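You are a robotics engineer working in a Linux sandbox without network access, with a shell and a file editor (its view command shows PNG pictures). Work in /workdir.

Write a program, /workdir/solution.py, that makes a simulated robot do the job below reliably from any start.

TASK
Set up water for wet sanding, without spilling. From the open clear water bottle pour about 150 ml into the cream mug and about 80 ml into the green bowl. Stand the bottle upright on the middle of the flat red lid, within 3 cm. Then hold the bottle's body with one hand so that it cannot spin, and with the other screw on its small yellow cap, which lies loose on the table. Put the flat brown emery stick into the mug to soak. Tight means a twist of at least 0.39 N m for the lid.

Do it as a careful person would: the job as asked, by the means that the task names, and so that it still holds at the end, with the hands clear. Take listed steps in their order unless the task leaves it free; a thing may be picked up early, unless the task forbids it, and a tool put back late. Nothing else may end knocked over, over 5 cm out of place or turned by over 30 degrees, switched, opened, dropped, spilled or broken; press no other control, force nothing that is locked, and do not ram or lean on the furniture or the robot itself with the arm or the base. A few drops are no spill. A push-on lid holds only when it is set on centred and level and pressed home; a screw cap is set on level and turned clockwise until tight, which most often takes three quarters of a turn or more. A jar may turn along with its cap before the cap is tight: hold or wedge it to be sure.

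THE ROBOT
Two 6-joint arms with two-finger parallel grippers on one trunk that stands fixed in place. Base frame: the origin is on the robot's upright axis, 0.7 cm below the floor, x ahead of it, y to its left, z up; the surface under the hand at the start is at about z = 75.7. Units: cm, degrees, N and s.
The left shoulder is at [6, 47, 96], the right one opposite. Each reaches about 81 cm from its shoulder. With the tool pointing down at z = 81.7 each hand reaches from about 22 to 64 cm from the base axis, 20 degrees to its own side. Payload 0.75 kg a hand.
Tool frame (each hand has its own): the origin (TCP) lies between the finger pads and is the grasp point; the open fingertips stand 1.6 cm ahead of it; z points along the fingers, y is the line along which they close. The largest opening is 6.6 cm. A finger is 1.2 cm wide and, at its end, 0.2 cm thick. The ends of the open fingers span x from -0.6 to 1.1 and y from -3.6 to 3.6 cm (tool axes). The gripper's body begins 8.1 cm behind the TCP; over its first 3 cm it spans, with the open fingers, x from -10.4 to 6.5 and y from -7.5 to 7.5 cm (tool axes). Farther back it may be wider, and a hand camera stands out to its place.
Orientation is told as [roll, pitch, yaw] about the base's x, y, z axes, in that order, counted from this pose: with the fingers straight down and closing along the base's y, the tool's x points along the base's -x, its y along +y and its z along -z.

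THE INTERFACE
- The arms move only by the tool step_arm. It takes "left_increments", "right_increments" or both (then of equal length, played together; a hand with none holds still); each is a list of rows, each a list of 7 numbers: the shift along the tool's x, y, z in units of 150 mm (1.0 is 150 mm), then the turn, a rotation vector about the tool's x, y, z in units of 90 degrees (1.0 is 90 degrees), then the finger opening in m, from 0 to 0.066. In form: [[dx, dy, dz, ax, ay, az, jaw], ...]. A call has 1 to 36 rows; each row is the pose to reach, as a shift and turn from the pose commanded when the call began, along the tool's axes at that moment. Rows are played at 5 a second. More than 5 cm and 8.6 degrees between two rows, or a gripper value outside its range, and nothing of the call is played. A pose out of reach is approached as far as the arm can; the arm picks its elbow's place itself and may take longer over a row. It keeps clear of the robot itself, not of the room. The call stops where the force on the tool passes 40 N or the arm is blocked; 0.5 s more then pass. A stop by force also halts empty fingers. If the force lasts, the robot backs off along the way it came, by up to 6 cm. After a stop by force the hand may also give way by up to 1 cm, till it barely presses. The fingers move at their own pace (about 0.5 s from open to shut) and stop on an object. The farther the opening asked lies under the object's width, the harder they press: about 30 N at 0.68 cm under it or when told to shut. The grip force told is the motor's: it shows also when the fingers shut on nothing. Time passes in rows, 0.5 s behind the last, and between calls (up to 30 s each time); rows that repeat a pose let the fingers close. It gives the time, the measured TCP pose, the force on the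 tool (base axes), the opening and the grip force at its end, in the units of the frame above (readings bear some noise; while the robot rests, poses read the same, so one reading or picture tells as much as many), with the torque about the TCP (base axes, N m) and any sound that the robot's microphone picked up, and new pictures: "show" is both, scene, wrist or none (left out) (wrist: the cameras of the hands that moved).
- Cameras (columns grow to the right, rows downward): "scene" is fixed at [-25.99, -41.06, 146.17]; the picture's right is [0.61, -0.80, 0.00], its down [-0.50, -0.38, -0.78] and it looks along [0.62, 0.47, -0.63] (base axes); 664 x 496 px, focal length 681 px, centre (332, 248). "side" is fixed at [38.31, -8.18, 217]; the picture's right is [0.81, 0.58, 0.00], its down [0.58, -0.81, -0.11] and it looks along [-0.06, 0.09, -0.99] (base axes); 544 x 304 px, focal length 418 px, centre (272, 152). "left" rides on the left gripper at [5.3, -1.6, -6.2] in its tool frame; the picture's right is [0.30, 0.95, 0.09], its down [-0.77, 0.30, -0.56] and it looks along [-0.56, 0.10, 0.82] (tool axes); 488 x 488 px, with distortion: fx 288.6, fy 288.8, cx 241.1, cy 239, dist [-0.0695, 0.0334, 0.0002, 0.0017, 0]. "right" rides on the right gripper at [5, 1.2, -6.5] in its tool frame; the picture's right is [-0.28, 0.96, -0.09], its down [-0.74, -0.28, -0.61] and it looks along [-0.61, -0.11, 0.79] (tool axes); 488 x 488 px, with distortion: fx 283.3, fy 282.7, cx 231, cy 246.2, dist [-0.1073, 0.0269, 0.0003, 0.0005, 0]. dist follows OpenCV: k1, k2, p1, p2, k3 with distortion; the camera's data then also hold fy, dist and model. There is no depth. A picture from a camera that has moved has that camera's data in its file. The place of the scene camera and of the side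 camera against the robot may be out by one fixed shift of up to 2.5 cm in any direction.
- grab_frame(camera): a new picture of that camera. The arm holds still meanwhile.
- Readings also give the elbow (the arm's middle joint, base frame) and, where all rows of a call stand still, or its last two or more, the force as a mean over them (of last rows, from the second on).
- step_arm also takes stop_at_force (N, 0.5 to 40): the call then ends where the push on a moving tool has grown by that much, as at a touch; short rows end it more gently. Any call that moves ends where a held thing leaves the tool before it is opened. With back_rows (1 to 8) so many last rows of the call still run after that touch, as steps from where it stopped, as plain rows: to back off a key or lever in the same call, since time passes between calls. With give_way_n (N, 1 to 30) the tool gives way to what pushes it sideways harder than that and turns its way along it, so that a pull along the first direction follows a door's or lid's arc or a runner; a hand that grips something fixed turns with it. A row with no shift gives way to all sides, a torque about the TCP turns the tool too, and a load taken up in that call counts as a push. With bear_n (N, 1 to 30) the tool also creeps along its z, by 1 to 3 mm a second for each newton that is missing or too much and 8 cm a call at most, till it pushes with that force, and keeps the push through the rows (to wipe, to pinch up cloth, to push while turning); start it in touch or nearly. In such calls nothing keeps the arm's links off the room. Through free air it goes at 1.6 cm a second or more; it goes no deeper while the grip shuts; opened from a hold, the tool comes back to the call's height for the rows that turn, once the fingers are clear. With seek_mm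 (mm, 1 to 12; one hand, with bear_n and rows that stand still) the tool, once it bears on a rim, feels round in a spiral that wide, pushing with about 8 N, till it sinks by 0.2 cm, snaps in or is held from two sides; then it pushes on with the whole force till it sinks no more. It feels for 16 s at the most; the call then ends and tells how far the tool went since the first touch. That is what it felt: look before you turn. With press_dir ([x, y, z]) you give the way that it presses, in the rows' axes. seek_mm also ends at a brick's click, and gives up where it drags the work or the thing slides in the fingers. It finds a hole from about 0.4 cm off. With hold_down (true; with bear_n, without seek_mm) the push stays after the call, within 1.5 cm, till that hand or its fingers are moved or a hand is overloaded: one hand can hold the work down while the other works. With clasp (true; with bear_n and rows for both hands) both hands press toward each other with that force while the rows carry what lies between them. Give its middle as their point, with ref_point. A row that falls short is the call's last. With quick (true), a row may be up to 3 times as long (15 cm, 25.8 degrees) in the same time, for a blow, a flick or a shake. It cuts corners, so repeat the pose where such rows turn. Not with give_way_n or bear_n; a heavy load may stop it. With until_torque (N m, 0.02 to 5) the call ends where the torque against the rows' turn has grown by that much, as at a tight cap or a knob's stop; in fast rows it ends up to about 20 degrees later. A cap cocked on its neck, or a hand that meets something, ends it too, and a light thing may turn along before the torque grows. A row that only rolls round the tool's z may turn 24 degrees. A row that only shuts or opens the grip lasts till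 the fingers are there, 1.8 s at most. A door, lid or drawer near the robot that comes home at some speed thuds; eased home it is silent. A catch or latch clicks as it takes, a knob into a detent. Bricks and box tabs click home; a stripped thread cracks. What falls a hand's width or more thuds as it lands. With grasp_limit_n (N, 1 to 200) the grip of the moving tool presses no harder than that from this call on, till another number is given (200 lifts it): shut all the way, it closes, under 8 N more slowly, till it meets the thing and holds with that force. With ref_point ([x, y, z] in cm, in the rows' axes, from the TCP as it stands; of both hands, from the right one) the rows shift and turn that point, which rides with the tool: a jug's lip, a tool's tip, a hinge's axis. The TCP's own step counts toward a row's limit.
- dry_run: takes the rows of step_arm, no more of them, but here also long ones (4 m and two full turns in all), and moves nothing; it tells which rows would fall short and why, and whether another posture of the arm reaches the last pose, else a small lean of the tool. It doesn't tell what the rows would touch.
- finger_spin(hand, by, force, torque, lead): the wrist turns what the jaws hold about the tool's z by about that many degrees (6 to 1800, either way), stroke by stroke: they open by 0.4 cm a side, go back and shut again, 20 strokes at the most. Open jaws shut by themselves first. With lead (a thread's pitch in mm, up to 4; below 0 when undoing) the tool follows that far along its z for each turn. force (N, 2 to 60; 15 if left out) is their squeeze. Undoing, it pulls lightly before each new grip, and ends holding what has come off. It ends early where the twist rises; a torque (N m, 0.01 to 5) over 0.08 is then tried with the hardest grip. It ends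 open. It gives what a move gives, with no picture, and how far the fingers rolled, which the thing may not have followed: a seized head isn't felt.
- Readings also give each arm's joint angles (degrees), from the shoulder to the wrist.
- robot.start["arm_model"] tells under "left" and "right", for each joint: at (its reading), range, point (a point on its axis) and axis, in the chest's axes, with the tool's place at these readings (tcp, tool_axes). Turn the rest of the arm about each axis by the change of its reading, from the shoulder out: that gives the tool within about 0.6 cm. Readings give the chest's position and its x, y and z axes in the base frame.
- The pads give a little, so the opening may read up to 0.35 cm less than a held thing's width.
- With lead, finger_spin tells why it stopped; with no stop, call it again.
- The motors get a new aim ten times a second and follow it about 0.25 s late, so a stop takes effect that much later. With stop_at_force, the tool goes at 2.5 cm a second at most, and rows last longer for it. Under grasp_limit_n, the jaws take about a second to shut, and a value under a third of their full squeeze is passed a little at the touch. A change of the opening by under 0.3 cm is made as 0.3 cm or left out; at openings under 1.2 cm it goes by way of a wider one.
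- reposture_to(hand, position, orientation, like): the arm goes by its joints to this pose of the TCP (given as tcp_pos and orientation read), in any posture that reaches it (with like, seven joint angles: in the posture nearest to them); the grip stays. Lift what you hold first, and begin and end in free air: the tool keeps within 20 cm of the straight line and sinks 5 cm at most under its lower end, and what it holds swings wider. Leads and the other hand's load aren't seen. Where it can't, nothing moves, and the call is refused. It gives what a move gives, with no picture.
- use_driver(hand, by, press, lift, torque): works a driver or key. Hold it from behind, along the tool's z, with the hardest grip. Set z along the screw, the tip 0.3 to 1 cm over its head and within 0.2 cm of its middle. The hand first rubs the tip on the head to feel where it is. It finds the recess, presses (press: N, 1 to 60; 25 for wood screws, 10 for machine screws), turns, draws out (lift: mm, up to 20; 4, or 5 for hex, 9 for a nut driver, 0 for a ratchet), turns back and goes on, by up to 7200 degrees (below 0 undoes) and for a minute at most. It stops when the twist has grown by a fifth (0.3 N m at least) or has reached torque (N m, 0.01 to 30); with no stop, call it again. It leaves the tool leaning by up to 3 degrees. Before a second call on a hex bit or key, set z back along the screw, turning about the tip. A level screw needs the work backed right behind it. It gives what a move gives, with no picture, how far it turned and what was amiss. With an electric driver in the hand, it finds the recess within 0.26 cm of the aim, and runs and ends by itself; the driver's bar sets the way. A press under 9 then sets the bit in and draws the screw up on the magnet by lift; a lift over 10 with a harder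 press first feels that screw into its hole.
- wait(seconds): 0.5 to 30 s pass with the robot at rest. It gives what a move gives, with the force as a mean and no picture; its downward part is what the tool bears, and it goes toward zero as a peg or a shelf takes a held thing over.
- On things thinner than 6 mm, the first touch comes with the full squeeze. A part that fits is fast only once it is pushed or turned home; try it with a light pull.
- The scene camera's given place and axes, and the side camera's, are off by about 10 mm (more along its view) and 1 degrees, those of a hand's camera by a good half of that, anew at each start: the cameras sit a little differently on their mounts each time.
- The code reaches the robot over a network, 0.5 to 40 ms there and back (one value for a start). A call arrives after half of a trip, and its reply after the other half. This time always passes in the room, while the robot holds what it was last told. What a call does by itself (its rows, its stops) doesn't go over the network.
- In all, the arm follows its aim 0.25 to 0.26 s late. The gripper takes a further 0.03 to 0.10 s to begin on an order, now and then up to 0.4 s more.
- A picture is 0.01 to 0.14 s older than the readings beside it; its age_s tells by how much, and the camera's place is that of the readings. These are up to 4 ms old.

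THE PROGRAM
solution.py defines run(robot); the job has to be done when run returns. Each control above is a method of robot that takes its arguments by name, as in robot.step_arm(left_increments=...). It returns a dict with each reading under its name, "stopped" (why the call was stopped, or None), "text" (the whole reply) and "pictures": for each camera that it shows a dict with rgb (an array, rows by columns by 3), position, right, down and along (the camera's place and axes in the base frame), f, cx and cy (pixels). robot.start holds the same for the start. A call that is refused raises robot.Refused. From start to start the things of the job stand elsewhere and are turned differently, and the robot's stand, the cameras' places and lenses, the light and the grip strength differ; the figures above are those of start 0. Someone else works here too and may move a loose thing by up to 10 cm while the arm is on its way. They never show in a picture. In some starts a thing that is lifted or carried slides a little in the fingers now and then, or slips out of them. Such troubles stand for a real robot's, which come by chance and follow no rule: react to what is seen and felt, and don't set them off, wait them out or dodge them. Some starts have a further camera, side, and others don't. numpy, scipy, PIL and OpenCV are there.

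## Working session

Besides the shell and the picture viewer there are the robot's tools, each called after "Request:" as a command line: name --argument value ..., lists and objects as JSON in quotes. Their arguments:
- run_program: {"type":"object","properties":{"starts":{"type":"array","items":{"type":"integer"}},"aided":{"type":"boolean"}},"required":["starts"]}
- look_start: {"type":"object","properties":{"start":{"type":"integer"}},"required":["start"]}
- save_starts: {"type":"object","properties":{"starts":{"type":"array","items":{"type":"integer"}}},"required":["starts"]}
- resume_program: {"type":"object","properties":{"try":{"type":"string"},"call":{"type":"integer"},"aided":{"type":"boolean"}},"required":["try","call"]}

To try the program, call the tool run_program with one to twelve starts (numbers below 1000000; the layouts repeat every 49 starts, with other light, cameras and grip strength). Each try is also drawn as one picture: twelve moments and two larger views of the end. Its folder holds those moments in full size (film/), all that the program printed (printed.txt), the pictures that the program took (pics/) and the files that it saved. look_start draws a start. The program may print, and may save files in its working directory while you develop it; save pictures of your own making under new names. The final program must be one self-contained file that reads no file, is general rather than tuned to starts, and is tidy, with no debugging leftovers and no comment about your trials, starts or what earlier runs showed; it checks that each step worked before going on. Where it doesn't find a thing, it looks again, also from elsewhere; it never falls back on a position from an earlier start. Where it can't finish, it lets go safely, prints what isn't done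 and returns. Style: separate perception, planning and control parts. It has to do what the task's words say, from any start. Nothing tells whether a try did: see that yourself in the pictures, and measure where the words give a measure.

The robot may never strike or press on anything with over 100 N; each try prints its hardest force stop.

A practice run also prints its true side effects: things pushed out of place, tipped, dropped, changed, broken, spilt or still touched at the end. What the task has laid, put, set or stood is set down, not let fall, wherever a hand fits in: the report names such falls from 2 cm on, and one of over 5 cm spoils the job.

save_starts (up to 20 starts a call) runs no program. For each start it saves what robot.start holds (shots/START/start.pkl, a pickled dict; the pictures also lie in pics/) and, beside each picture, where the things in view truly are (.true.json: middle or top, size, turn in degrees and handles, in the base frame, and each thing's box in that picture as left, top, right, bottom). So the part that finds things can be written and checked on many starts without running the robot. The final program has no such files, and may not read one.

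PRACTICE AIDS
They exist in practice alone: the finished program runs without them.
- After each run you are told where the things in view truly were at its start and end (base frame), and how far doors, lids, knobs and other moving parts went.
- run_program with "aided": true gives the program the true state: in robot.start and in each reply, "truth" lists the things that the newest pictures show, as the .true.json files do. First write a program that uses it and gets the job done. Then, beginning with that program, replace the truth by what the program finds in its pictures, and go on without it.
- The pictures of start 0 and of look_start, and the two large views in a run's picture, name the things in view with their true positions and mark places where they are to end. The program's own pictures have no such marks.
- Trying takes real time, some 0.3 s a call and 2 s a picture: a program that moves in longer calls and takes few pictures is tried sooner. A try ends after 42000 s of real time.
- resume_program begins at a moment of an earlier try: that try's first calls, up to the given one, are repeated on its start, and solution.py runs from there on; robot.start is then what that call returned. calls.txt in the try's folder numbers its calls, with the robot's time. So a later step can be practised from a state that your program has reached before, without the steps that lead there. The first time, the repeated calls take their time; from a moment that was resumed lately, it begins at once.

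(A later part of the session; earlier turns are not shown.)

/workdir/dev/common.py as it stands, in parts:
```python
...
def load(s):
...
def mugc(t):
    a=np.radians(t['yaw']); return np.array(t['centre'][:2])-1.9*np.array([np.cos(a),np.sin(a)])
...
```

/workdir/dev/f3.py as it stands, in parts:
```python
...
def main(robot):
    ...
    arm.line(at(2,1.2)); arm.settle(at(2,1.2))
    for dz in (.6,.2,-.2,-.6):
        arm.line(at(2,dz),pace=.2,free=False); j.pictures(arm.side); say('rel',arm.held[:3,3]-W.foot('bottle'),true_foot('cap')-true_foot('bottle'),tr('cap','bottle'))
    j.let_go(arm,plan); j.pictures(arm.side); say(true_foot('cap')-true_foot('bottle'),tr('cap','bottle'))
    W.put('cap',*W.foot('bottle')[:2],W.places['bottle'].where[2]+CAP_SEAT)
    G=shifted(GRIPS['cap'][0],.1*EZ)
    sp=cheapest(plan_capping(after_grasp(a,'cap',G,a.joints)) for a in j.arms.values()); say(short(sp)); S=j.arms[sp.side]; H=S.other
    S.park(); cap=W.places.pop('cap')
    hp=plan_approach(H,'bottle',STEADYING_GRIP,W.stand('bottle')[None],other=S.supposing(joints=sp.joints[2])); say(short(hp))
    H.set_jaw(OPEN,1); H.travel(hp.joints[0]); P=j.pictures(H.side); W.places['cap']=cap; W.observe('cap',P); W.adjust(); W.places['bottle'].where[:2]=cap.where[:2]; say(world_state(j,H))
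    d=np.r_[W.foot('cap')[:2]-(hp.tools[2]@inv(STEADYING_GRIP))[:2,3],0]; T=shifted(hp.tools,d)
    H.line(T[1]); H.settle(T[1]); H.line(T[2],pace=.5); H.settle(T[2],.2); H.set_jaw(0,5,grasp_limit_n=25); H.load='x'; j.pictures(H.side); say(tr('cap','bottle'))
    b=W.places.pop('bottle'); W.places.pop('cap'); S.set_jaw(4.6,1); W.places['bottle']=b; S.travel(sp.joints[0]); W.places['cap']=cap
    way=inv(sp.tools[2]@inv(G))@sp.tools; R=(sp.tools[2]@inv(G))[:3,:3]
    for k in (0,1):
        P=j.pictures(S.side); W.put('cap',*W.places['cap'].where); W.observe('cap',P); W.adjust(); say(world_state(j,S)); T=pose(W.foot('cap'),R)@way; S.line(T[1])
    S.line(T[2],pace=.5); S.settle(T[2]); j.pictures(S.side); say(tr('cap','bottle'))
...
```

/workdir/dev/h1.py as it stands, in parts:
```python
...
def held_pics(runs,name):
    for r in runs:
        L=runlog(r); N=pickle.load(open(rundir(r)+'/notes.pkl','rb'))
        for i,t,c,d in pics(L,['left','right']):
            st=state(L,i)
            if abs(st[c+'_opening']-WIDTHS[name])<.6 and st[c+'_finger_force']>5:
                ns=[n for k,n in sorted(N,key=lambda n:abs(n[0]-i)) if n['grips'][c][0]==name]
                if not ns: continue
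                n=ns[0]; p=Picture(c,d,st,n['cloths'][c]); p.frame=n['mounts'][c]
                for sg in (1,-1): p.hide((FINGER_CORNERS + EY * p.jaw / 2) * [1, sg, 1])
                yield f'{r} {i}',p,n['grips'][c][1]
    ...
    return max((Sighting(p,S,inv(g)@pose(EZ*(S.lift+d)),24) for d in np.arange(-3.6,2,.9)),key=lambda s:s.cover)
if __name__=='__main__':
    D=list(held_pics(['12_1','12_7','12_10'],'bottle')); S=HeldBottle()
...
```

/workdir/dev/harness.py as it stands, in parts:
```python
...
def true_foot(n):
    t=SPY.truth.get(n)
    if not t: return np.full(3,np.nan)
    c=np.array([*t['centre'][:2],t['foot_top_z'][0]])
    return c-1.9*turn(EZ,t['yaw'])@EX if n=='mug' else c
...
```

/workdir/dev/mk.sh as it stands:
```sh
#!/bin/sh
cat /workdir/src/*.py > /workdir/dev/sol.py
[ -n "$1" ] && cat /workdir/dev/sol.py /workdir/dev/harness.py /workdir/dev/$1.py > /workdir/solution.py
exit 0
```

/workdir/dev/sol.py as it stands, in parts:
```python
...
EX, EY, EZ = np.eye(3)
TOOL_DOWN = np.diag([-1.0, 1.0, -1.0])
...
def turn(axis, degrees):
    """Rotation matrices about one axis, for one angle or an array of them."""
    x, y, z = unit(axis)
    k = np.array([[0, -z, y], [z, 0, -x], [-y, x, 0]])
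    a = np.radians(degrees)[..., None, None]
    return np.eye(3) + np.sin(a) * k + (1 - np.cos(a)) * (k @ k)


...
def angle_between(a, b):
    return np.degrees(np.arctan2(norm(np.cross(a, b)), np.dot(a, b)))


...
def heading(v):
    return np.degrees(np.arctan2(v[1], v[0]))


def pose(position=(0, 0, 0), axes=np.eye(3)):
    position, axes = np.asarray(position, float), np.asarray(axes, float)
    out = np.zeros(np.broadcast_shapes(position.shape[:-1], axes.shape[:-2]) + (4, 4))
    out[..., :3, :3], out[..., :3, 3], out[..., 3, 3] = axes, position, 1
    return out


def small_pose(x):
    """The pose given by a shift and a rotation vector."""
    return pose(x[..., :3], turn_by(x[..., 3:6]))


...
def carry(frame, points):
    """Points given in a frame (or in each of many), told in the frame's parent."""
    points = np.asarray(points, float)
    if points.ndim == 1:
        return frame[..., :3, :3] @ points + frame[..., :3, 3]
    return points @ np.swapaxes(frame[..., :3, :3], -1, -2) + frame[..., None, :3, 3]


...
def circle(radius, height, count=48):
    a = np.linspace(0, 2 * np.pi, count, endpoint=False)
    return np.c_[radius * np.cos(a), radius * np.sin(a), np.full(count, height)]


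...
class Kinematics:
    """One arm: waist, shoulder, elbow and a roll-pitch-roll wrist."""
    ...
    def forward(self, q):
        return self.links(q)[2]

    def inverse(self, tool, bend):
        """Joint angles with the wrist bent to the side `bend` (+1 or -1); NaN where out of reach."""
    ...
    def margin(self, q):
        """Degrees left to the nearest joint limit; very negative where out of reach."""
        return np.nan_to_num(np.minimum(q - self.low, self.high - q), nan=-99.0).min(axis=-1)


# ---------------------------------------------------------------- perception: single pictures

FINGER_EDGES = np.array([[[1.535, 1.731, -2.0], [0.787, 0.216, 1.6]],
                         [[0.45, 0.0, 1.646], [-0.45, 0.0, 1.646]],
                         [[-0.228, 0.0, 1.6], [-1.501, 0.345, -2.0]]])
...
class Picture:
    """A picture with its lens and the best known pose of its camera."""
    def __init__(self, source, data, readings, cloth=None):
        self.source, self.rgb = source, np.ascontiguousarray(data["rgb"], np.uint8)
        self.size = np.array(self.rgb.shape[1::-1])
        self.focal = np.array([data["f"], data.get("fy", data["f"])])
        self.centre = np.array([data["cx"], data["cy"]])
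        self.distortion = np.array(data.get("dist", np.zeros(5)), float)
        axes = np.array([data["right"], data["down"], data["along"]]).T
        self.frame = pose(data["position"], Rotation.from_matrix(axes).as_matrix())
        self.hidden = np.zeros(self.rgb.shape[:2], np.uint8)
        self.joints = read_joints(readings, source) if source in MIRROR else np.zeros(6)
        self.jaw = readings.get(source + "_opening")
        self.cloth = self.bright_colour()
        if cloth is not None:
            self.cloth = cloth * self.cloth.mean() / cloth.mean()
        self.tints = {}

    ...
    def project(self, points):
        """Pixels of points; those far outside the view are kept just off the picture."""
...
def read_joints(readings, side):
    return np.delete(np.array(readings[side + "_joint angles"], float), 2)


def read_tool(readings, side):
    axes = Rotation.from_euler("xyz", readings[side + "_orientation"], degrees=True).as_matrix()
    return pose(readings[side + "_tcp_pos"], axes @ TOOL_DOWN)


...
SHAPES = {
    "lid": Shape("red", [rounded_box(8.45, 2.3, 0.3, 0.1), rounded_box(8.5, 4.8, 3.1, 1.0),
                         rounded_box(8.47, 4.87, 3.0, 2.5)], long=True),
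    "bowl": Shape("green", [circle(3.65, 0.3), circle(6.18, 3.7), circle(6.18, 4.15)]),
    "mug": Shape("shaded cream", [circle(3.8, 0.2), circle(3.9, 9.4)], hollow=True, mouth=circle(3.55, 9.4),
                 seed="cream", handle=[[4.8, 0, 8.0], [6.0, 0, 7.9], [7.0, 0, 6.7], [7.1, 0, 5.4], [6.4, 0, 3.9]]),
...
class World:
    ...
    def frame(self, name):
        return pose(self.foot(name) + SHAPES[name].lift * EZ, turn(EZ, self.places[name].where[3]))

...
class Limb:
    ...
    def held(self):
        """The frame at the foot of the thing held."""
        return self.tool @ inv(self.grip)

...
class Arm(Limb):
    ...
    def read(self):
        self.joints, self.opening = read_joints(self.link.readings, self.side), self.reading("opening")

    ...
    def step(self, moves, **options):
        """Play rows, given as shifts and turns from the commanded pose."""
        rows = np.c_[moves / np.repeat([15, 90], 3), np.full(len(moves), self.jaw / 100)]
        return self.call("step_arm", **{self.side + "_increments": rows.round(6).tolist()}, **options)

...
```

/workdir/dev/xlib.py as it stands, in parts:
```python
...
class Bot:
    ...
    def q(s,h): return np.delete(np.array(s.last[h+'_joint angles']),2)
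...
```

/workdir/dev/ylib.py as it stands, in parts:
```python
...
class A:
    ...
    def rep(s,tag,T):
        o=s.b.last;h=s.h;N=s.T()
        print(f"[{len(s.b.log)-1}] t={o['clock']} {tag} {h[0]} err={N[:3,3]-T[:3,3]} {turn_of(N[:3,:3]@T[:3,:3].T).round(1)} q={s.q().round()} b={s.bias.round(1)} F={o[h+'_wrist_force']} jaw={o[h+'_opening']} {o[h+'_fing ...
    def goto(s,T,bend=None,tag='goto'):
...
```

Request:
run_program --starts '[0,1,10,16]' --aided true

```text
start 0: the program ran to its end; ended at 5 s after 1 calls; force stops 0; side effects: none; picture: runs/014_start0/film.png
truly, at the start (base frame, cm): water bottle middle [39.0, -1.1, 86.4], turned -104.0 degrees; mug middle [36.8, 25.7, 80.5], turned 101.0 degrees; bowl middle [43.7, -20.9, 78.0], turned 14.0 degrees; lid middle [25.9, -11.2, 77.6], turned 84.0 degrees; emery stick middle [28.9, -26.6, 76.2], turned -163.0 degrees; lid middle [28.0, 0.2, 76.4], turned 97.0 degrees; springless cord lock middle [51.7, 16.2, 76.3], turned 58.0 degrees; cord lock button middle [52.3, 17.1, 76.3], slid to -0.0 (shut 0.0, open 0.4); cord lock button middle [53.1, 12.4, 76.3], slid to -0.0 (shut 0.0, open 0.4); blocked cord lock middle [53.8, 11.5, 76.3], turned -144.0 degrees; cord lock button middle [54.2, 9.5, 76.3], slid to -0.0 (shut 0.0, open 0.4); cord lock middle [53.2, 2.7, 76.3], turned 34.0 degrees; blocked cord lock middle [54.1, 6.0, 76.3], turned 143.0 degrees; cord lock button middle [54.8, 6.9, 76.3], slid to -0.0 (shut 0.0, open 0.4); cord lock middle [55.1, 8.8, 76.3], turned -129.0 degrees; cord lock button middle [56.8, 4.9, 76.3], slid to -0.0 (shut 0.0, open 0.4)
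truly, at the end (base frame, cm): water bottle middle [39.0, -1.1, 86.4], turned -104.0 degrees; mug middle [36.8, 25.7, 80.5], turned 101.0 degrees; bowl middle [43.7, -20.9, 78.0], turned 14.0 degrees; lid middle [25.9, -11.2, 77.6], turned 84.0 degrees; emery stick middle [28.9, -26.6, 76.2], turned -163.0 degrees; lid middle [28.0, 0.2, 76.4], turned 97.0 degrees; springless cord lock middle [51.7, 16.2, 76.3], turned 58.0 degrees; cord lock button middle [52.3, 17.1, 76.3], slid to -0.0 (shut 0.0, open 0.4); cord lock button middle [53.1, 12.4, 76.3], slid to -0.0 (shut 0.0, open 0.4); blocked cord lock middle [53.8, 11.5, 76.3], turned -144.0 degrees; cord lock button middle [54.2, 9.5, 76.3], slid to -0.0 (shut 0.0, open 0.4); cord lock middle [53.2, 2.7, 76.3], turned 34.0 degrees; blocked cord lock middle [54.1, 6.0, 76.3], turned 143.0 degrees; cord lock button middle [54.8, 6.9, 76.3], slid to -0.0 (shut 0.0, open 0.4); cord lock middle [55.1, 8.8, 76.3], turned -129.0 degrees; cord lock button middle [56.8, 4.9, 76.3], slid to -0.0 (shut 0.0, open 0.4)
truly, parts that move: cord lock button slides from 0 (shut) to 4 (open) mm: -0 at the start, -0 to -0 on the way, -0 at the end
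~~~~~~^^
  File "solution.py", line 1247, in park
    self.travel(np.r_[PARKED[:3], np.clip(self.joints[3:], [-170, -40, -170], [170, 40, 170])])
    ~~~~~~~~~~~^^^^^^^^^^^^^^^^^^^^^^^^^^^^^^^^^^^^^^^^^^^^^^^^^^^^^^^^^^^^^^^^^^^^^^^^^^^^^^^^
  File "solution.py", line 1486, in f
    if after or r is not None: say(d,'->',short(r),after(self,*a) if after else '',f'cpu {t:.1f}' if t>1 else '')
                                                   ~~~~~^^^^^^^^^
  File "solution.py", line 1498, in <lambda>
    trace(Arm,'travel',lambda s,g:f'dq={(s.joints-g).round(1)} '+arm_state(s),False)
                                                                 ~~~~~~~~~^^^
  File "solution.py", line 1489, in arm_state
    def arm_state(a): return f"q={a.joints.round()} sag={a.sag.round(1)} F={a.reading('wrist_force')} jaw={a.opening} {a.reading('finger_force')}"
                                                         ^^^^^
AttributeError: 'Arm' object has no attribute 'sag'

REAL 5 CPU 2 SIM 5.2
                                                                                                                                                                                                                                                                                                                                                                                                                                                                                                                                                                                                                                                                                                                                                                                                                                                                                                                                                                                                                                                                                                                                                                                                                                                                                                                                                                                                                                                          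                                                                                                  .

start 1: the program ran to its end; ended at 5 s after 1 calls; force stops 0; side effects: none; picture: runs/014_start1/film.png
truly, at the start (base frame, cm): water bottle middle [40.0, 5.5, 84.9], turned -105.0 degrees; mug middle [23.7, 19.5, 79.0], turned 159.0 degrees; bowl middle [45.5, -18.0, 76.5], turned 23.0 degrees; lid middle [27.9, -5.9, 76.1], turned 97.0 degrees; emery stick middle [27.9, -26.4, 74.7], turned 9.0 degrees; lid middle [27.6, 6.4, 74.9], turned 84.0 degrees; cord lock button middle [51.0, 11.7, 74.8], slid to -0.0 (shut 0.0, open 0.4); cord lock middle [51.9, 12.5, 74.8], turned 43.0 degrees; springless cord lock middle [48.3, 25.5, 74.8], turned 67.0 degrees; cord lock button middle [50.3, 22.1, 74.8], slid to -0.0 (shut 0.0, open 0.4); blocked cord lock middle [52.3, 15.9, 74.8], turned 152.0 degrees; blocked cord lock middle [51.1, 21.3, 74.8], turned -135.0 degrees; cord lock button middle [51.8, 19.4, 74.8], slid to -0.0 (shut 0.0, open 0.4); cord lock button middle [52.8, 16.9, 74.8], slid to -0.0 (shut 0.0, open 0.4)
truly, at the end (base frame, cm): water bottle middle [40.0, 5.5, 84.9], turned -105.0 degrees; mug middle [23.7, 19.5, 79.0], turned 159.0 degrees; bowl middle [45.5, -18.0, 76.5], turned 23.0 degrees; lid middle [27.9, -5.9, 76.1], turned 97.0 degrees; emery stick middle [27.9, -26.4, 74.7], turned 9.0 degrees; lid middle [27.6, 6.4, 74.9], turned 84.0 degrees; cord lock button middle [51.0, 11.7, 74.8], slid to -0.0 (shut 0.0, open 0.4); cord lock middle [51.9, 12.5, 74.8], turned 43.0 degrees; springless cord lock middle [48.3, 25.5, 74.8], turned 67.0 degrees; cord lock button middle [50.3, 22.1, 74.8], slid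 to -0.0 (shut 0.0, open 0.4); blocked cord lock middle [52.3, 15.9, 74.8], turned 152.0 degrees; blocked cord lock middle [51.1, 21.3, 74.8], turned -135.0 degrees; cord lock button middle [51.8, 19.4, 74.8], slid to -0.0 (shut 0.0, open 0.4); cord lock button middle [52.8, 16.9, 74.8], slid to -0.0 (shut 0.0, open 0.4)
truly, parts that move: cord lock button slides from 0 (shut) to 4 (open) mm: -0 at the start, -0 to -0 on the way, -0 at the end
~~~~~~^^
  File "solution.py", line 1247, in park
    self.travel(np.r_[PARKED[:3], np.clip(self.joints[3:], [-170, -40, -170], [170, 40, 170])])
    ~~~~~~~~~~~^^^^^^^^^^^^^^^^^^^^^^^^^^^^^^^^^^^^^^^^^^^^^^^^^^^^^^^^^^^^^^^^^^^^^^^^^^^^^^^^
  File "solution.py", line 1486, in f
    if after or r is not None: say(d,'->',short(r),after(self,*a) if after else '',f'cpu {t:.1f}' if t>1 else '')
                                                   ~~~~~^^^^^^^^^
  File "solution.py", line 1498, in <lambda>
    trace(Arm,'travel',lambda s,g:f'dq={(s.joints-g).round(1)} '+arm_state(s),False)
                                                                 ~~~~~~~~~^^^
  File "solution.py", line 1489, in arm_state
    def arm_state(a): return f"q={a.joints.round()} sag={a.sag.round(1)} F={a.reading('wrist_force')} jaw={a.opening} {a.reading('finger_force')}"
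                                                         ^^^^^
AttributeError: 'Arm' object has no attribute 'sag'

REAL 5 CPU 2 SIM 5.1
                                                                                                                                                                                                                                                                                                                                                                                                                                                                                                                                                                                                                                                                                                                                                                                                                                                                                                                                                                                                                                                                                                                                                                                                                                                                                                                                                                                                                                                                                                                                                            .

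start 10: the program ran to its end; ended at 4 s after 1 calls; force stops 0; side effects: none; picture: runs/014_start10/film.png
truly, at the start (base frame, cm): water bottle middle [54.2, 37.5, 86.6], turned -57.0 degrees; mug middle [52.3, 49.2, 80.7], turned -139.0 degrees; bowl middle [63.8, 11.3, 78.2], turned 103.0 degrees; lid middle [44.2, 20.9, 77.8], turned 90.0 degrees; emery stick middle [43.6, 2.5, 76.5], turned 83.0 degrees; lid middle [44.4, 33.1, 76.6], turned 79.0 degrees
truly, at the end (base frame, cm): water bottle middle [54.2, 37.5, 86.6], turned -57.0 degrees; mug middle [52.3, 49.2, 80.7], turned -139.0 degrees; bowl middle [63.8, 11.3, 78.2], turned 103.0 degrees; lid middle [44.2, 20.9, 77.8], turned 90.0 degrees; emery stick middle [43.6, 2.5, 76.5], turned 83.0 degrees; lid middle [44.4, 33.1, 76.6], turned 79.0 degrees
~~~~~~^^
  File "solution.py", line 1247, in park
    self.travel(np.r_[PARKED[:3], np.clip(self.joints[3:], [-170, -40, -170], [170, 40, 170])])
    ~~~~~~~~~~~^^^^^^^^^^^^^^^^^^^^^^^^^^^^^^^^^^^^^^^^^^^^^^^^^^^^^^^^^^^^^^^^^^^^^^^^^^^^^^^^
  File "solution.py", line 1486, in f
    if after or r is not None: say(d,'->',short(r),after(self,*a) if after else '',f'cpu {t:.1f}' if t>1 else '')
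                                                   ~~~~~^^^^^^^^^
  File "solution.py", line 1498, in <lambda>
    trace(Arm,'travel',lambda s,g:f'dq={(s.joints-g).round(1)} '+arm_state(s),False)
                                                                 ~~~~~~~~~^^^
  File "solution.py", line 1489, in arm_state
    def arm_state(a): return f"q={a.joints.round()} sag={a.sag.round(1)} F={a.reading('wrist_force')} jaw={a.opening} {a.reading('finger_force')}"
                                                         ^^^^^
AttributeError: 'Arm' object has no attribute 'sag'

REAL 4 CPU 2 SIM 4.2
                                                                                                                                                                                                                                                                                                                                                                                                                                                                                                                                                                                                                                                                                                                                                                                                                                                                                                                                                                                                                                                                                                                                                                                                                                                                                                                                                                                                                                                                                                                                                            .

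start 16: the program ran to its end; ended at 5 s after 1 calls; force stops 0; side effects: none; picture: runs/014_start16/film.png
truly, at the start (base frame, cm): water bottle middle [48.7, 6.6, 86.3], turned 28.0 degrees; mug middle [47.7, 18.6, 80.4], turned -103.0 degrees; bowl middle [49.5, -7.0, 77.9], turned 68.0 degrees; lid middle [33.0, 1.4, 77.5], turned 86.0 degrees; emery stick middle [31.0, -12.4, 76.1], turned -20.0 degrees; lid middle [34.6, 12.6, 76.3], turned 72.0 degrees; springless cord lock middle [56.5, 30.5, 76.2], turned 62.0 degrees; cord lock button middle [57.9, 16.5, 76.2], slid to -0.0 (shut 0.0, open 0.4); blocked cord lock middle [58.9, 26.0, 76.2], turned -141.0 degrees; cord lock middle [58.8, 17.2, 76.2], turned 38.0 degrees; cord lock button middle [59.4, 24.0, 76.2], slid to -0.0 (shut 0.0, open 0.4); blocked cord lock middle [59.5, 20.5, 76.2], turned 147.0 degrees; cord lock middle [60.3, 23.4, 76.2], turned -126.0 degrees; cord lock button middle [62.3, 19.6, 76.2], slid to -0.0 (shut 0.0, open 0.4); cord lock middle [62.8, 28.6, 76.2], turned -26.0 degrees; cord lock middle [63.4, 19.6, 76.2], turned -91.0 degrees
truly, at the end (base frame, cm): water bottle middle [48.7, 6.6, 86.3], turned 28.0 degrees; mug middle [47.7, 18.6, 80.4], turned -103.0 degrees; bowl middle [49.5, -7.0, 77.9], turned 68.0 degrees; lid middle [33.0, 1.4, 77.5], turned 86.0 degrees; emery stick middle [31.0, -12.4, 76.1], turned -20.0 degrees; lid middle [34.6, 12.6, 76.3], turned 72.0 degrees; springless cord lock middle [56.5, 30.5, 76.2], turned 62.0 degrees; cord lock button middle [57.9, 16.5, 76.2], slid to -0.0 (shut 0.0, open 0.4); blocked cord lock middle [58.9, 26.0, 76.2], turned -141.0 degrees; cord lock middle [58.8, 17.2, 76.2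], turned 38.0 degrees; cord lock button middle [59.4, 24.0, 76.2], slid to -0.0 (shut 0.0, open 0.4); blocked cord lock middle [59.5, 20.5, 76.2], turned 147.0 degrees; cord lock middle [60.3, 23.4, 76.2], turned -126.0 degrees; cord lock button middle [62.3, 19.6, 76.2], slid to -0.0 (shut 0.0, open 0.4); cord lock middle [62.8, 28.6, 76.2], turned -26.0 degrees; cord lock middle [63.4, 19.6, 76.2], turned -91.0 degrees
truly, parts that move: cord lock button slides from 0 (shut) to 4 (open) mm: -0 at the start, -0 to -0 on the way, -0 at the end
~~~~~~^^
  File "solution.py", line 1247, in park
    self.travel(np.r_[PARKED[:3], np.clip(self.joints[3:], [-170, -40, -170], [170, 40, 170])])
    ~~~~~~~~~~~^^^^^^^^^^^^^^^^^^^^^^^^^^^^^^^^^^^^^^^^^^^^^^^^^^^^^^^^^^^^^^^^^^^^^^^^^^^^^^^^
  File "solution.py", line 1486, in f
    if after or r is not None: say(d,'->',short(r),after(self,*a) if after else '',f'cpu {t:.1f}' if t>1 else '')
                                                   ~~~~~^^^^^^^^^
  File "solution.py", line 1498, in <lambda>
    trace(Arm,'travel',lambda s,g:f'dq={(s.joints-g).round(1)} '+arm_state(s),False)
                                                                 ~~~~~~~~~^^^
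  File "solution.py", line 1489, in arm_state
    def arm_state(a): return f"q={a.joints.round()} sag={a.sag.round(1)} F={a.reading('wrist_force')} jaw={a.opening} {a.reading('finger_force')}"
                                                         ^^^^^
AttributeError: 'Arm' object has no attribute 'sag'

REAL 5 CPU 2 SIM 5.4
                                                                                                                                                                                                                                                                                                                                                                                                                                                                                                                                                                                                                                                                                                                                                                                                                                                                                                                                                                                                                                                                                                                                                                                                                                                                                                                                                                                                                                                                                                                                                            .
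```

```bash
cd /workdir/dev; sed -i 's/ sag={a.sag.round(1)}//' harness.py
cat > mock.py <<'EOF'
# a kinematic stand-in for the robot with flat-coloured pictures, to test the program's logic offline
import sys,warnings,os,io,contextlib,time; warnings.simplefilter('ignore')
os.environ['OPENBLAS_NUM_THREADS']='1'
import numpy as np,cv2
from common import load,mugc
from sol import Kinematics,pose,turn,EZ,EX,EY,inv,norm,carry,circle,rounded_box,small_pose,read_joints,read_tool,Picture,Rotation,TOOL_DOWN,SHAPES,angle_between,heading,FINGER_EDGES
cv2.setNumThreads(1)
class Refused(Exception): pass
W={'bottle':5.7,'cap':3.0,'stick':1.7}
class Mock:
    Refused=Refused
    def __init__(s,n,trouble=0):
        st,tr,_=load(n); s.st=st; s.rng=np.random.default_rng(n+1000*trouble); s.trouble=trouble; s.clock=0; s.K={h:Kinematics(h,st) for h in('left','right')}
        s.q={h:read_joints(st,h) for h in s.K}; s.qc=dict(s.q); s.cmd={h:s.K[h].forward(s.q[h]) for h in s.K}; s.jaw={h:6.6 for h in s.K}; s.held={}
        s.z=tr['bottle']['foot_top_z'][0]; tr.setdefault('cap',dict(centre=[40,-50],yaw=0))
        s.T={k:pose([*(mugc(t) if k=='mug' else t['centre'][:2]),s.z],turn(EZ,t['yaw']+180*(k=='stick'))) for k,t in tr.items()}
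        s.P={c:Picture(c,d,st) for c,d in st['pictures'].items()}; s.M={c:(inv(read_tool(st,c)) if c in s.K else np.eye(4))@p.frame for c,p in s.P.items()}
        s.ml={'bottle':s.rng.uniform(350,440),'mug':0,'bowl':0,'spill':0}; s.twist=0; s.events=[]; s.npic=0
        s.start=dict(st,**s.reply(list(s.P)))
    def tool(s,h): return s.K[h].forward(s.q[h])
    def reply(s,cams=(),stopped=None,text=''):
        o=dict(clock=s.clock,stopped=stopped,text=text or stopped or '',pictures={c:s.render(c) for c in cams})
        for h in s.K:
            T=s.tool(h); o.update({h+'_tcp_pos':T[:3,3],h+'_orientation':Rotation.from_matrix(T[:3,:3]@TOOL_DOWN).as_euler('xyz',degrees=True),h+'_wrist_force':[0,0,0],h+'_torque':[0,0,0],h+'_opening':s.jaw[h],h+'_finger_force':15*(h in s.held),h+'_joint angles':np.insert(s.q[h],2,0).round(1)})
        o['truth']=[dict(name={'cap':'lid'}.get(k,k),size=[3 if k=='cap' else 9],centre=T[:3,3]+(k=='mug')*1.9*T[:3,0],foot_top_z=[round(T[2,3],1)]*2,yaw=round(heading(T[:3,0])),tilt=round(angle_between(T[:3,2],EZ))) for k,T in s.T.items()]
        return o
    def render(s,c):
        s.npic+=1; p=s.P[c]; p.frame=(s.tool(c) if c in s.K else np.eye(4))@s.M[c]; im=np.full(p.rgb.shape,205,np.uint8); L=[]; eye=p.frame[:3,3]
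        def add(T,pts,col,bias=0): L.append((norm(carry(T,[0,0,2])-eye)+bias,carry(T,pts),col))
        T=s.T; body=lambda n:SHAPES[n].points+SHAPES[n].lift*EZ
        add(T['lid'],body('lid'),(190,50,50),30); add(T['bowl'],body('bowl'),(70,160,90),10); add(T['cap'],body('cap'),(215,190,40),-4*(T['cap'][2,3]>s.z+5))
        add(T['mug'],body('mug'),(150,140,115)); add(T['mug'],circle(3.9,9.4),(215,205,180),-.001); add(T['mug'],circle(3.55,9.4),(100,92,75),-.002)
        add(T['mug'],[[x,y,z] for x in(4.2,7.6) for y in(-.5,.5) for z in(3.5,8.4)],(190,180,150),.5)
        for (a,b),col in(((-8,1.5),(70,50,40)),((1.5,8),(160,120,80))): add(T['stick'],[[x,y,z] for x in(a,b) for y in(-.88,.88) for z in(0,.9)],col)
        B=T['bottle']; e=carry(inv(B),eye); a0=heading(e)
        for lo,hi,col in((6.05,6.6,(90,170,110)),(6.6,11.45,(200,200,200)),(11.45,12.1,(90,170,110))):
            half=np.degrees(np.arccos(min(2.9/norm(e[:2]),1))); A=np.linspace(-half,half,13)+a0
            for u,v in zip(A,A[1:]): add(B@pose(9*EZ),[turn(EZ,w)@[2.9,0,z-9] for w in(u,v) for z in(lo,hi)],col)
        add(B@pose(19*EZ),body('bottle')-19*EZ,(205,195,125))
        if c in s.K:
            for sg in(1,-1): add(s.tool(c),(np.vstack([FINGER_EDGES.reshape(-1,3),[[-2.4,.6,-4.5],[-2.4,2.5,-4]]])+EY*s.jaw[c]/2)*[1,sg,1],(30,30,30),-50 if s.held.get(c,[0])[0]!='cap' else 9)
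        for _,P,col in sorted(L,key=lambda l:-l[0]):
            loc=carry(inv(p.frame),P)
            if (loc[:,2]>norm(loc[:,:2],axis=1)/1.9).mean()>.5: cv2.fillConvexPoly(im,cv2.convexHull((p.project(P)*16).astype(np.int32)),col,cv2.LINE_8,4)
        F=p.frame; return dict(s.st['pictures'][c],rgb=cv2.GaussianBlur(im,(0,0),.7),position=F[:3,3],right=F[:3,0],down=F[:3,1],along=F[:3,2])
    def grab_frame(s,camera): s.clock+=.2; return s.reply([camera])
    def wait(s,seconds):
        for _ in range(int(seconds*5)): s.tick()
        return s.reply()
    def tick(s):
        s.clock+=.2; B=s.T['bottle']; t=angle_between(B[:3,2],EZ); over=s.ml['bottle']-np.interp(t,[60,70,75,80,85,90,100],[480,440,400,330,240,140,20])
        if over>0:
            lip=carry(B,[0,0,21.3]); v=next((v for v,r in(('mug',3),('bowl',5)) if norm((lip-s.T[v][:3,3])[:2])<r),'spill'); s.ml[v]+=over*.08; s.ml['bottle']-=over*.08
    def drop(s,h):
        n,_=s.held.pop(h); T=s.T[n]; mid=T[:3,3]; B=s.T['bottle']; z=s.z
        if n=='stick' and norm((carry(T,[-8,0,0])-s.T['mug'][:3,3])[:2])<3.3 and T[2,0]>.7: s.events.append('soak'); return
        if n=='bottle' and norm((mid-s.T['lid'][:3,3])[:2])<4: z+=2.3
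        if n=='cap' and norm((mid-B[:3,3])[:2])<.6: z=B[2,3]+20.6
        if mid[2]-z>1.5: s.events.append(f'fall {n} {mid[2]-z:.0f}')
        s.T[n]=pose([*mid[:2],z],turn(EZ,heading(T[:3,0])))
    def between(s,h):
        T=s.tool(h)
        for n,tip,lo,hi in(('cap',1.1,[-1,-1,-.1],[1,1,1.7]),('stick',1.1,[-8,-1,-.2],[8,1,1.4]),('bottle',0,[-1.5,-1.5,2],[1.5,1.5,15])):
            p=carry(inv(s.T[n])@T,[0,0,tip])
            if (p>lo).all() and (p<hi).all(): return n
    def step_arm(s,show=None,**k):
        for h in s.K:
            R=np.array(k.get(h+'_increments',[])); C=s.cmd[h]; prev=C
            if len(R)>36: raise Refused('rows')
            for r in R:
                T=C@small_pose(r[:6]*np.repeat([15,90],3)); D=inv(prev)@T; prev=T
                if norm(D[:3,3])>5 or np.degrees(Rotation.from_matrix(D[:3,:3]).magnitude())>8.6 or not 0<=r[6]<=.066: raise Refused('long row')
            for r in R:
                s.cmd[h]=C@small_pose(r[:6]*np.repeat([15,90],3)); Q=[s.K[h].inverse(s.cmd[h],b) for b in(1,-1)]; q=min(Q,key=lambda q:np.abs(q-s.qc[h]).sum())
                if s.K[h].margin(q)<-2 or np.abs(q-s.qc[h]).max()>100:
                    if 'reach' not in s.events: s.events.append('reach')
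                    if np.isnan(q).any(): continue
                s.qc[h]=q; f=np.array([.1,.9,.4,.1,.25,.1]); t=q+[0,.9+.7*(s.held.get(h,[0])[0]=='bottle'),.35,0,0,0]; s.q[h]=np.clip(s.q[h],t-f,t+f); j=r[6]*100
                if h in s.held:
                    n,g=s.held[h]
                    if j>W[n]: s.drop(h)
                    else:
                        s.T[n]=s.tool(h)@g; T=s.T[n]
                        if n=='bottle' and T[2,2]>.99:
                            z=s.z+2.3*(norm((T-s.T['lid'])[:2,3])<4)
                            if T[2,3]<z:
                                t=s.tool(h); t[2,3]+=z-T[2,3]; s.q[h]=s.K[h].inverse(t,np.sign(q[4])); T[2,3]=z
                        if s.trouble and s.z+3<T[2,3]<s.z+6 and T[2,2]>.9 and s.rng.random()<.1 and not any(e.startswith('slip '+n) for e in s.events):
                            s.events.append('slip '+n)
                            if n=='bottle': s.held[h]=(n,g@pose(-2*EZ))
                            else: s.drop(h); s.jaw[h]=0; s.cmd[h]=s.tool(h); return s.reply(stopped='the held thing left the tool; the commanded pose is now the measured one')
                if h not in s.held:
                    n=s.between(h); s.jaw[h]=j
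                    if n and j<W[n]: s.held[h]=(n,inv(s.tool(h))@s.T[n]); s.jaw[h]=W[n]
                s.tick()
                if s.trouble and s.clock>40 and s.rng.random()<.004:
                    n=s.rng.choice(list(s.T)); T=s.T[n]@pose([*s.rng.uniform(-7,7,2),0],turn(EZ,s.rng.uniform(-30,30)))
                    if T[2,3]<s.z+.1 and T[0,3]>25 and all(norm((T-U)[:2,3])>12 for m,U in s.T.items() if m!=n) and all(norm((s.T[n]-U)[:2,3])>5 for m,U in s.T.items() if m!=n) and all(norm((s.tool(a)-s.T[n])[:3,3])>22 for a in s.K): s.T[n]=T; s.events.append(f'moved {n}@{s.clock:.0f}')
        s.tick(); s.tick(); return s.reply([h for h in s.K if h+'_increments' in k] if show=='wrist' else [])
    def finger_spin(s,hand,by,**k):
        s.clock+=8; s.jaw[hand]=3.8; text=f'rolled {by} degrees'
        if s.between(hand)=='cap':
            s.twist+=abs(by)
            if s.twist>300: s.events.append('tight' if s.held else 'unheld'); text='the twist reached 0.55 N m'
        return s.reply(text=text)
def once(n,trouble=0):
    import runpy
    os.makedirs(f'/tmp/m/{n}',exist_ok=True); os.chdir(f'/tmp/m/{n}'); R=Mock(n,trouble); t=time.time(); G=runpy.run_path(SRC); G['run'].__globals__['dump']=lambda:0
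    with open('printed.txt','w') as f, contextlib.redirect_stdout(f): G['run'](R)
    txt=open('printed.txt').read().strip(' .\n').split('\n'); bad=[l[:130] for l in txt if l.startswith(('Not done','<run_path>')) or 'Error' in l[:25]]
    return f"{n} sim {R.clock:.0f} cpu {time.time()-t:.0f} pics {R.npic} ml {R.ml['mug']:.0f}/{R.ml['bowl']:.0f}/{R.ml['spill']:.0f} lid {norm((R.T['bottle']-R.T['lid'])[:2,3]):.1f} {','.join(R.events)} {bad or ''}"
SRC='/workdir/solution.py'
if __name__=='__main__':
    import shutil; from multiprocessing import Pool; from functools import partial
    SRC=f'/tmp/sol_{os.getpid()}.py'; shutil.copy('/workdir/solution.py',SRC)
    with Pool(2,maxtasksperchild=1) as P:
        for r in P.imap(partial(once,trouble=int(sys.argv[2]) if len(sys.argv)>2 else 0),eval(sys.argv[1])): print(r,flush=True)
EOF
sh mk.sh f3; python3 mock.py '[0,1,10,16]' 2>&1 | tail -20
```

```text
0 sim 158 cpu 9 pics 39 ml 0/0/0 lid 0.6  ["TypeError: 'NoneType' object is not subscriptable"]
1 sim 145 cpu 9 pics 39 ml 0/0/0 lid 0.6  ["TypeError: 'NoneType' object is not subscriptable"]
10 sim 151 cpu 9 pics 39 ml 0/0/0 lid 0.9  ["TypeError: 'NoneType' object is not subscriptable"]
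16 sim 237 cpu 13 pics 74 ml 0/0/0 lid 1.4  ["TypeError: 'NoneType' object is not subscriptable"]
```

```bash
cd /workdir/dev; sed -i 's/,other=S.supposing(joints=sp.joints\[2\])//; s/b=W.places.pop(.bottle.); W.places.pop(.cap.); S.set_jaw(4.6,1); W.places\[.bottle.\]=b;/sp=plan_capping(after_grasp(S,"cap",G,S.joints),H); say(short(sp)); W.places.pop("cap"); S.set_jaw(4.6,1);/' f3.py; sh mk.sh f3; python3 mock.py '[0,1,10,16]' 2>&1 | tail; grep -v "line(\|travel(\|set_jaw" /tmp/m/16/printed.txt | cut -c1-150 | head -30
```

```text
0 sim 214 cpu 9 pics 50 ml 0/0/0 lid 0.8 tight,tight 
1 sim 193 cpu 9 pics 50 ml 0/0/0 lid 0.9 tight,tight 
10 sim 204 cpu 9 pics 50 ml 0/0/0 lid 0.9 tight,tight 
16 sim 287 cpu 13 pics 85 ml 0/0/0 lid 1.3 tight,tight 
[0 t=0]  survey()
[28 t=70]  survey() -> None lid [-0.4 -0.   1. ] le10ri9sc10si10; bowl [-0.5  0.1  1. ] le10ri9sc9si10; mug [-0.6 -0.2  1. ] ri9sc7si8; cap [-0.4 -0.1
[28 t=70]  take(bottle, .)
[28 t=70]   pick_up(bottle, Plan(1.2 right #1 [  44.   49.   75.  103.   28. -118.]))
[28 t=70]    reach(right, bottle, [ 0.  0. 10.], Plan(1.2 right #1 [  44.   49.   75.  103.   28. -118.]))
[32 t=75]     glance(right, bottle) -> True lid [-0.4 -0.   1. ] le10sc10si10; bowl [-0.6  0.1  1.1] le10sc9si10; mug [-0.6 -0.3  1.1] ri6sc7si8; cap 
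[34 t=78]     glance(right, bottle) -> True lid [-0.5 -0.   1. ] le10sc10si10; bowl [-0.6  0.   1.1] le10sc9si10; mug [-0.6 -0.3  1.1] sc7si8ri6; cap 
[36 t=83]    reach(right, bottle, [ 0.  0. 10.], Plan(1.2 right #1 [  44.   49.   75.  103.   28. -118.])) -> True  
[37 t=84]    grasp(right, bottle) -> None grip [-0.07  0.   10.09] 
[38 t=87]  take(bottle, .) -> (right,Plan(0.1 right #2 [  45.   36.   96.   89.   53. -125.]))  
[41 t=88]  glance(right, lid) -> False lid [-0.5 -0.   1.1] sc10si10; bowl [-0.7  0.1  1.1] le10sc9si10; mug [-0.6 -0.3  1.1] ri4sc7si8; cap [-0.5 -0.
[41 t=88] grip [-0.04 -0.13  0.13  0.1  -8.68 -0.26]
[41 t=88]  lower(right, Plan(0.1 right #2 [  45.   36.   96.   90.   53. -126.]))
[47 t=99]  let_go(right)
[53 t=107]  glance(right, bottle) -> True lid [-0.4 -0.1  1. ] sc9si10; bowl [-0.7  0.   1. ] le10sc10si10; mug [-0.6 -0.3  1. ] ri7sc7si8; cap [-0.5 
[53 t=107]  take(cap, .)
[53 t=107]   pick_up(cap, Plan(4.8 left #4 [  40.   27.  123.  -88.  -23. -126.]))
[54 t=111]    reach(left, cap, [ 0.7 -0.   1.9], Plan(4.8 left #4 [  40.   27.  123.  -88.  -23. -126.]))
[59 t=116]     glance(left, cap) -> True lid [-0.5 -0.1  1. ] le5sc9si10; bowl [-0.7  0.1  1. ] sc10si10; mug [-0.6 -0.3  1. ] ri7sc7si8; cap [-0.5 -0
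[61 t=118]     glance(left, cap) -> True lid [-0.5 -0.1  1. ] sc9si10le4; bowl [-0.7  0.1  1. ] sc10si10; mug [-0.6 -0.3  1. ] ri7sc7si8; cap [-0.4 -0
[63 t=122]    reach(left, cap, [ 0.7 -0.   1.9], Plan(4.8 left #4 [  40.   27.  123.  -88.  -23. -126.])) -> True  
[64 t=123]    grasp(left, cap) -> None grip [0.64 0.   2.  ] 
[64 t=123]    let_go(left)
[67 t=128]    find(cap)
[71 t=131]    find(cap) -> None lid [-0.5 -0.1  1. ] ; bowl [-0.7  0.1  1. ] ; mug [-0.6 -0.3  1. ] ri7; cap [-0.5 -0.1  1. ] le10sc10si9; bottle [-0.
[71 t=131]   pick_up(cap, Plan(4.7 left #4 [  38.   27.  122.  -93.  -25. -124.]))
[71 t=131]    reach(left, cap, [ 0.7 -0.   1.9], Plan(4.7 left #4 [  38.   27.  122.  -93.  -25. -124.]))
[75 t=133]     glance(left, cap) -> True lid [-0.5 -0.1  1. ] le4sc9si10; bowl [-0.7  0.1  1. ] sc10si10; mug [-0.6 -0.3  1. ] ri7sc7si8; cap [-0.5 -0
[77 t=135]     glance(left, cap) -> True lid [-0.5 -0.1  1. ] sc9si10le4; bowl [-0.7  0.1  1. ] sc10si10; mug [-0.6 -0.3  1. ] ri7sc7si8; cap [-0.4 -0
[79 t=139]    reach(left, cap, [ 0.7 -0.   1.9], Plan(4.7 left #4 [  38.   27.  122.  -93.  -25. -124.])) -> True  
```

Request:
run_program --starts '[1,10,16]' --aided true

```text
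start 1: the program ran to its end; ended at 250 s after 118 calls; force stops 0; side effects: water bottle is still touched; picture: runs/015_start1/film.png
truly, at the start (base frame, cm): water bottle middle [40.0, 5.5, 84.9], turned -105.0 degrees; mug middle [23.7, 19.5, 79.0], turned 159.0 degrees; bowl middle [45.5, -18.0, 76.5], turned 23.0 degrees; lid middle [27.9, -5.9, 76.1], turned 97.0 degrees; emery stick middle [27.9, -26.4, 74.7], turned 9.0 degrees; lid middle [27.6, 6.4, 74.9], turned 84.0 degrees; cord lock button middle [51.0, 11.7, 74.8], slid to -0.0 (shut 0.0, open 0.4); cord lock middle [51.9, 12.5, 74.8], turned 43.0 degrees; springless cord lock middle [48.3, 25.5, 74.8], turned 67.0 degrees; cord lock button middle [50.3, 22.1, 74.8], slid to -0.0 (shut 0.0, open 0.4); blocked cord lock middle [52.3, 15.9, 74.8], turned 152.0 degrees; blocked cord lock middle [51.1, 21.3, 74.8], turned -135.0 degrees; cord lock button middle [51.8, 19.4, 74.8], slid to -0.0 (shut 0.0, open 0.4); cord lock button middle [52.8, 16.9, 74.8], slid to -0.0 (shut 0.0, open 0.4)
truly, at the end (base frame, cm): 
truly, parts that move: cord lock button slides from 0 (shut) to 4 (open) mm: -0 at the start, -0 to -0 on the way, -0 at the end
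 0.0 q=[  46.   51.   80.   91.   73. -131.] F=[-3.2, 2.9, 4.1] jaw=5.43 20.4
[112 t=229] cap [28.4 -6.  98.4] z[97.7, 99.2] tilt 2 yaw 136.0 | bottle [28.2 -5.4 87.1] z[76.5, 97.8] tilt 0 yaw -158.0
[113 t=248] STOP the grip shut on nothing
[113 t=248] TEXT finger_spin ['fingers rolled: 38.0', 'strokes: 1']
[113 t=248] q=[ 62.  23.  71.   0.  85. 128.] F=[4.0, 8.2, 3.8] jaw=0.0 22.8 q=[  46.   51.   80.   92.   73. -131.] F=[-1.5, 1.7, 0.1] jaw=5.4 21.0
[115 t=248] cap [28.4 -6.  98.4] z[97.7, 99.2] tilt 2 yaw 136.0 | bottle [28.2 -5.4 87.1] z[76.5, 97.8] tilt 0 yaw -158.0
[116 t=250] STOP the jaws are shut, and hold nothing
[116 t=250] TEXT finger_spin ['fingers rolled: 0.0', 'strokes: 0']
[116 t=250] q=[ 62.  23.  71.   0.  85. 128.] F=[4.0, 9.0, 4.4] jaw=0.0 22.4 q=[  46.   51.   80.   92.   73. -131.] F=[-3.3, 1.1, 0.5] jaw=5.4 20.4
[118 t=250] cap [28.4 -6.  98.4] z[97.7, 99.2] tilt 2 yaw 136.0 | bottle [28.2 -5.4 87.1] z[76.5, 97.8] tilt 0 yaw -158.0
REAL 310 CPU 11 SIM 249.8
                                                                                                                                                                                                                                                                                                                                                                                                                                                                                                                                                                                                                                                                                                                                                                                                                                                                                                                                                                                                                                                                                                                                                                                                                                                                                                                                                                                                                                                          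                                                                                                  .

start 10: the program ran to its end; ended at 165 s after 86 calls; force stops 0; side effects: none; picture: runs/015_start10/film.png
truly, at the start (base frame, cm): water bottle middle [54.2, 37.5, 86.6], turned -57.0 degrees; mug middle [52.3, 49.2, 80.7], turned -139.0 degrees; bowl middle [63.8, 11.3, 78.2], turned 103.0 degrees; lid middle [44.2, 20.9, 77.8], turned 90.0 degrees; emery stick middle [43.6, 2.5, 76.5], turned 83.0 degrees; lid middle [44.4, 33.1, 76.6], turned 79.0 degrees
truly, at the end (base frame, cm): water bottle middle [43.9, 20.8, 88.9], turned -107.0 degrees; mug middle [52.3, 49.2, 80.7], turned -139.0 degrees; bowl middle [63.8, 11.3, 78.2], turned 103.0 degrees; lid middle [44.2, 20.9, 77.8], turned 90.0 degrees; emery stick middle [43.6, 2.5, 76.5], turned 83.0 degrees; lid middle [43.9, 20.8, 99.6], turned 60.0 degrees
truly, parts that move: cord lock button slides from 0 (shut) to 4 (open) mm: -0 at the start, -0 to -0 on the way, -0 at the end
F=[15.8, -6.6, 5.1] jaw=4.59 0.1 
[84 t=161] [ 0.   0.  20.6] cap [43.9 20.8 99.6] z[98.9, 100.2] tilt 0 yaw 60.0 | bottle [43.9 20.8 88.9] z[78.3, 99.6] tilt 0 yaw -107.0
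[84 t=161] Plan(0.1 left #23 [34. 20. 73.  2. 86. 84.])
[85 t=164] l travel([ 10.  -35.  115.   26.6  40.   98.9]) -> None dq=[ 0.4  0.2  0.1 -0.7  0.   0.6] q=[ 10. -35. 115.  26.  40. 100.] F=[9.7, -2.0, 8.4] jaw=4.59 0.1 
[85 t=164] Plan(inf None #None )
[86 t=165] r set_jaw(6.60, 1) -> None q=[ 10. -34. 115.  57.  40. 123.] F=[9.1, 1.2, 6.9] jaw=6.59 0.1 
Traceback (most recent call last):
  File "solution.py", line 1514, in run
    try: main(SPY)
         ~~~~^^^^^
  File "solution.py", line 1538, in main
    H.set_jaw(OPEN,1); H.travel(hp.joints[0]); P=j.pictures(H.side); W.places['cap']=cap; W.observe('cap',P); W.adjust(); W.places['bottle'].where[:2]=cap.where[:2]; say(world_state(j,H))
                                ~~~~~~~~~^^^
TypeError: 'NoneType' object is not subscriptable

REAL 180 CPU 10 SIM 164.8
                                                                                                                                                                                                                                                                                                                                                                                                                                                                                                                                                                                                                                                                                                                                                                                                                                                                                                                                                                                                                                                                                                                                                                                                                                                                                                                                                                                                                                                                                                                                                            .

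start 16: the program ran to its end; ended at 277 s after 119 calls; force stops 0; side effects: water bottle is still touched; picture: runs/015_start16/film.png
truly, at the start (base frame, cm): water bottle middle [48.7, 6.6, 86.3], turned 28.0 degrees; mug middle [47.7, 18.6, 80.4], turned -103.0 degrees; bowl middle [49.5, -7.0, 77.9], turned 68.0 degrees; lid middle [33.0, 1.4, 77.5], turned 86.0 degrees; emery stick middle [31.0, -12.4, 76.1], turned -20.0 degrees; lid middle [34.6, 12.6, 76.3], turned 72.0 degrees; springless cord lock middle [56.5, 30.5, 76.2], turned 62.0 degrees; cord lock button middle [57.9, 16.5, 76.2], slid to -0.0 (shut 0.0, open 0.4); blocked cord lock middle [58.9, 26.0, 76.2], turned -141.0 degrees; cord lock middle [58.8, 17.2, 76.2], turned 38.0 degrees; cord lock button middle [59.4, 24.0, 76.2], slid to -0.0 (shut 0.0, open 0.4); blocked cord lock middle [59.5, 20.5, 76.2], turned 147.0 degrees; cord lock middle [60.3, 23.4, 76.2], turned -126.0 degrees; cord lock button middle [62.3, 19.6, 76.2], slid to -0.0 (shut 0.0, open 0.4); cord lock middle [62.8, 28.6, 76.2], turned -26.0 degrees; cord lock middle [63.4, 19.6, 76.2], turned -91.0 degrees
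truly, at the end (base frame, cm): water bottle middle [32.7, 3.1, 88.6], turned 54.0 degrees; mug middle [47.7, 18.6, 80.4], turned -103.0 degrees; bowl middle [49.5, -7.0, 77.9], turned 68.0 degrees; lid middle [33.0, 1.4, 77.5], turned 86.0 degrees; emery stick middle [31.0, -12.4, 76.1], turned -20.0 degrees; lid middle [32.7, 3.2, 99.1], turned -108.0 degrees; cord lock button middle [57.9, 16.5, 76.2], slid to -0.0 (shut 0.0, open 0.4); cord lock middle [58.8, 17.2, 76.2], turned 38.0 degrees; blocked cord lock middle [59.5, 20.5, 76.2], turned 147.0 degrees; cord lock button middle [60.2, 21.5, 76.2], slid to -0.0 (shut 0.0, open 0.4); cord lock button middle [62.3, 19.6, 76.2], slid to -0.0 (shut 0.0, open 0.4); cord lock button middle [59.4, 24.0, 76.2], slid to -0.0 (shut 0.0, open 0.4); bowl middle [66.6, -5.6, 77.9], turned 87.0 degrees; cord lock middle [60.3, 23.4, 76.2], turned -126.0 degrees; blocked cord lock middle [58.9, 26.0, 76.2], turned -141.0 degrees; cord lock middle [63.4, 19.6, 76.2], turned -91.0 degrees
truly, parts that move: cord lock button slides from 0 (shut) to 4 (open) mm: -0 at the start, -0 to -0 on the way, -0 at the end

[113 t=240] cap [32.8  3.2 99.1] z[98.4, 99.8] tilt 1 yaw -68.0 | bottle [32.7  3.1 88.6] z[77.9, 99.3] tilt 1 yaw 54.0
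[114 t=272] STOP the force on the tool changed by as much as was asked; the commanded pose is now the measured one
[114 t=272] TEXT finger_spin ['fingers rolled: 40.0', 'strokes: 1']
[114 t=272] q=[  57.   36.   34.    4.  110. -175.] F=[-9.8, 15.8, -11.9] jaw=6.56 0.0 q=[ 54.  35. 112. -38. -50.  19.] F=[-1.5, 0.5, 0.2] jaw=5.68 23.4
[116 t=272] cap [32.7  3.2 99.1] z[98.4, 99.7] tilt 1 yaw -108.0 | bottle [32.7  3.1 88.6] z[77.9, 99.3] tilt 1 yaw 54.0
[117 t=277] STOP the jaws are shut, and hold nothing
[117 t=277] TEXT finger_spin ['fingers rolled: 0.0', 'strokes: 0']
[117 t=277] q=[  57.   36.   33.    4.  111. -175.] F=[-1.2, 1.5, 0.8] jaw=0.0 16.0 q=[ 54.  35. 112. -38. -50.  19.] F=[-0.6, -1.2, 0.2] jaw=5.68 23.4
[119 t=277] cap [32.7  3.2 99.1] z[98.4, 99.7] tilt 1 yaw -108.0 | bottle [32.7  3.1 88.6] z[77.9, 99.3] tilt 1 yaw 54.0
REAL 338 CPU 10 SIM 276.8
                                                                                                                                                                                                                                                                                                                                                                                                                                                                                                                                                                                                                                                                                                                                                                                                                                                                                                                                                                                                                                                                                                                                                                                                                                                                                                                                                                                                                                                                                                                                                            .
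```

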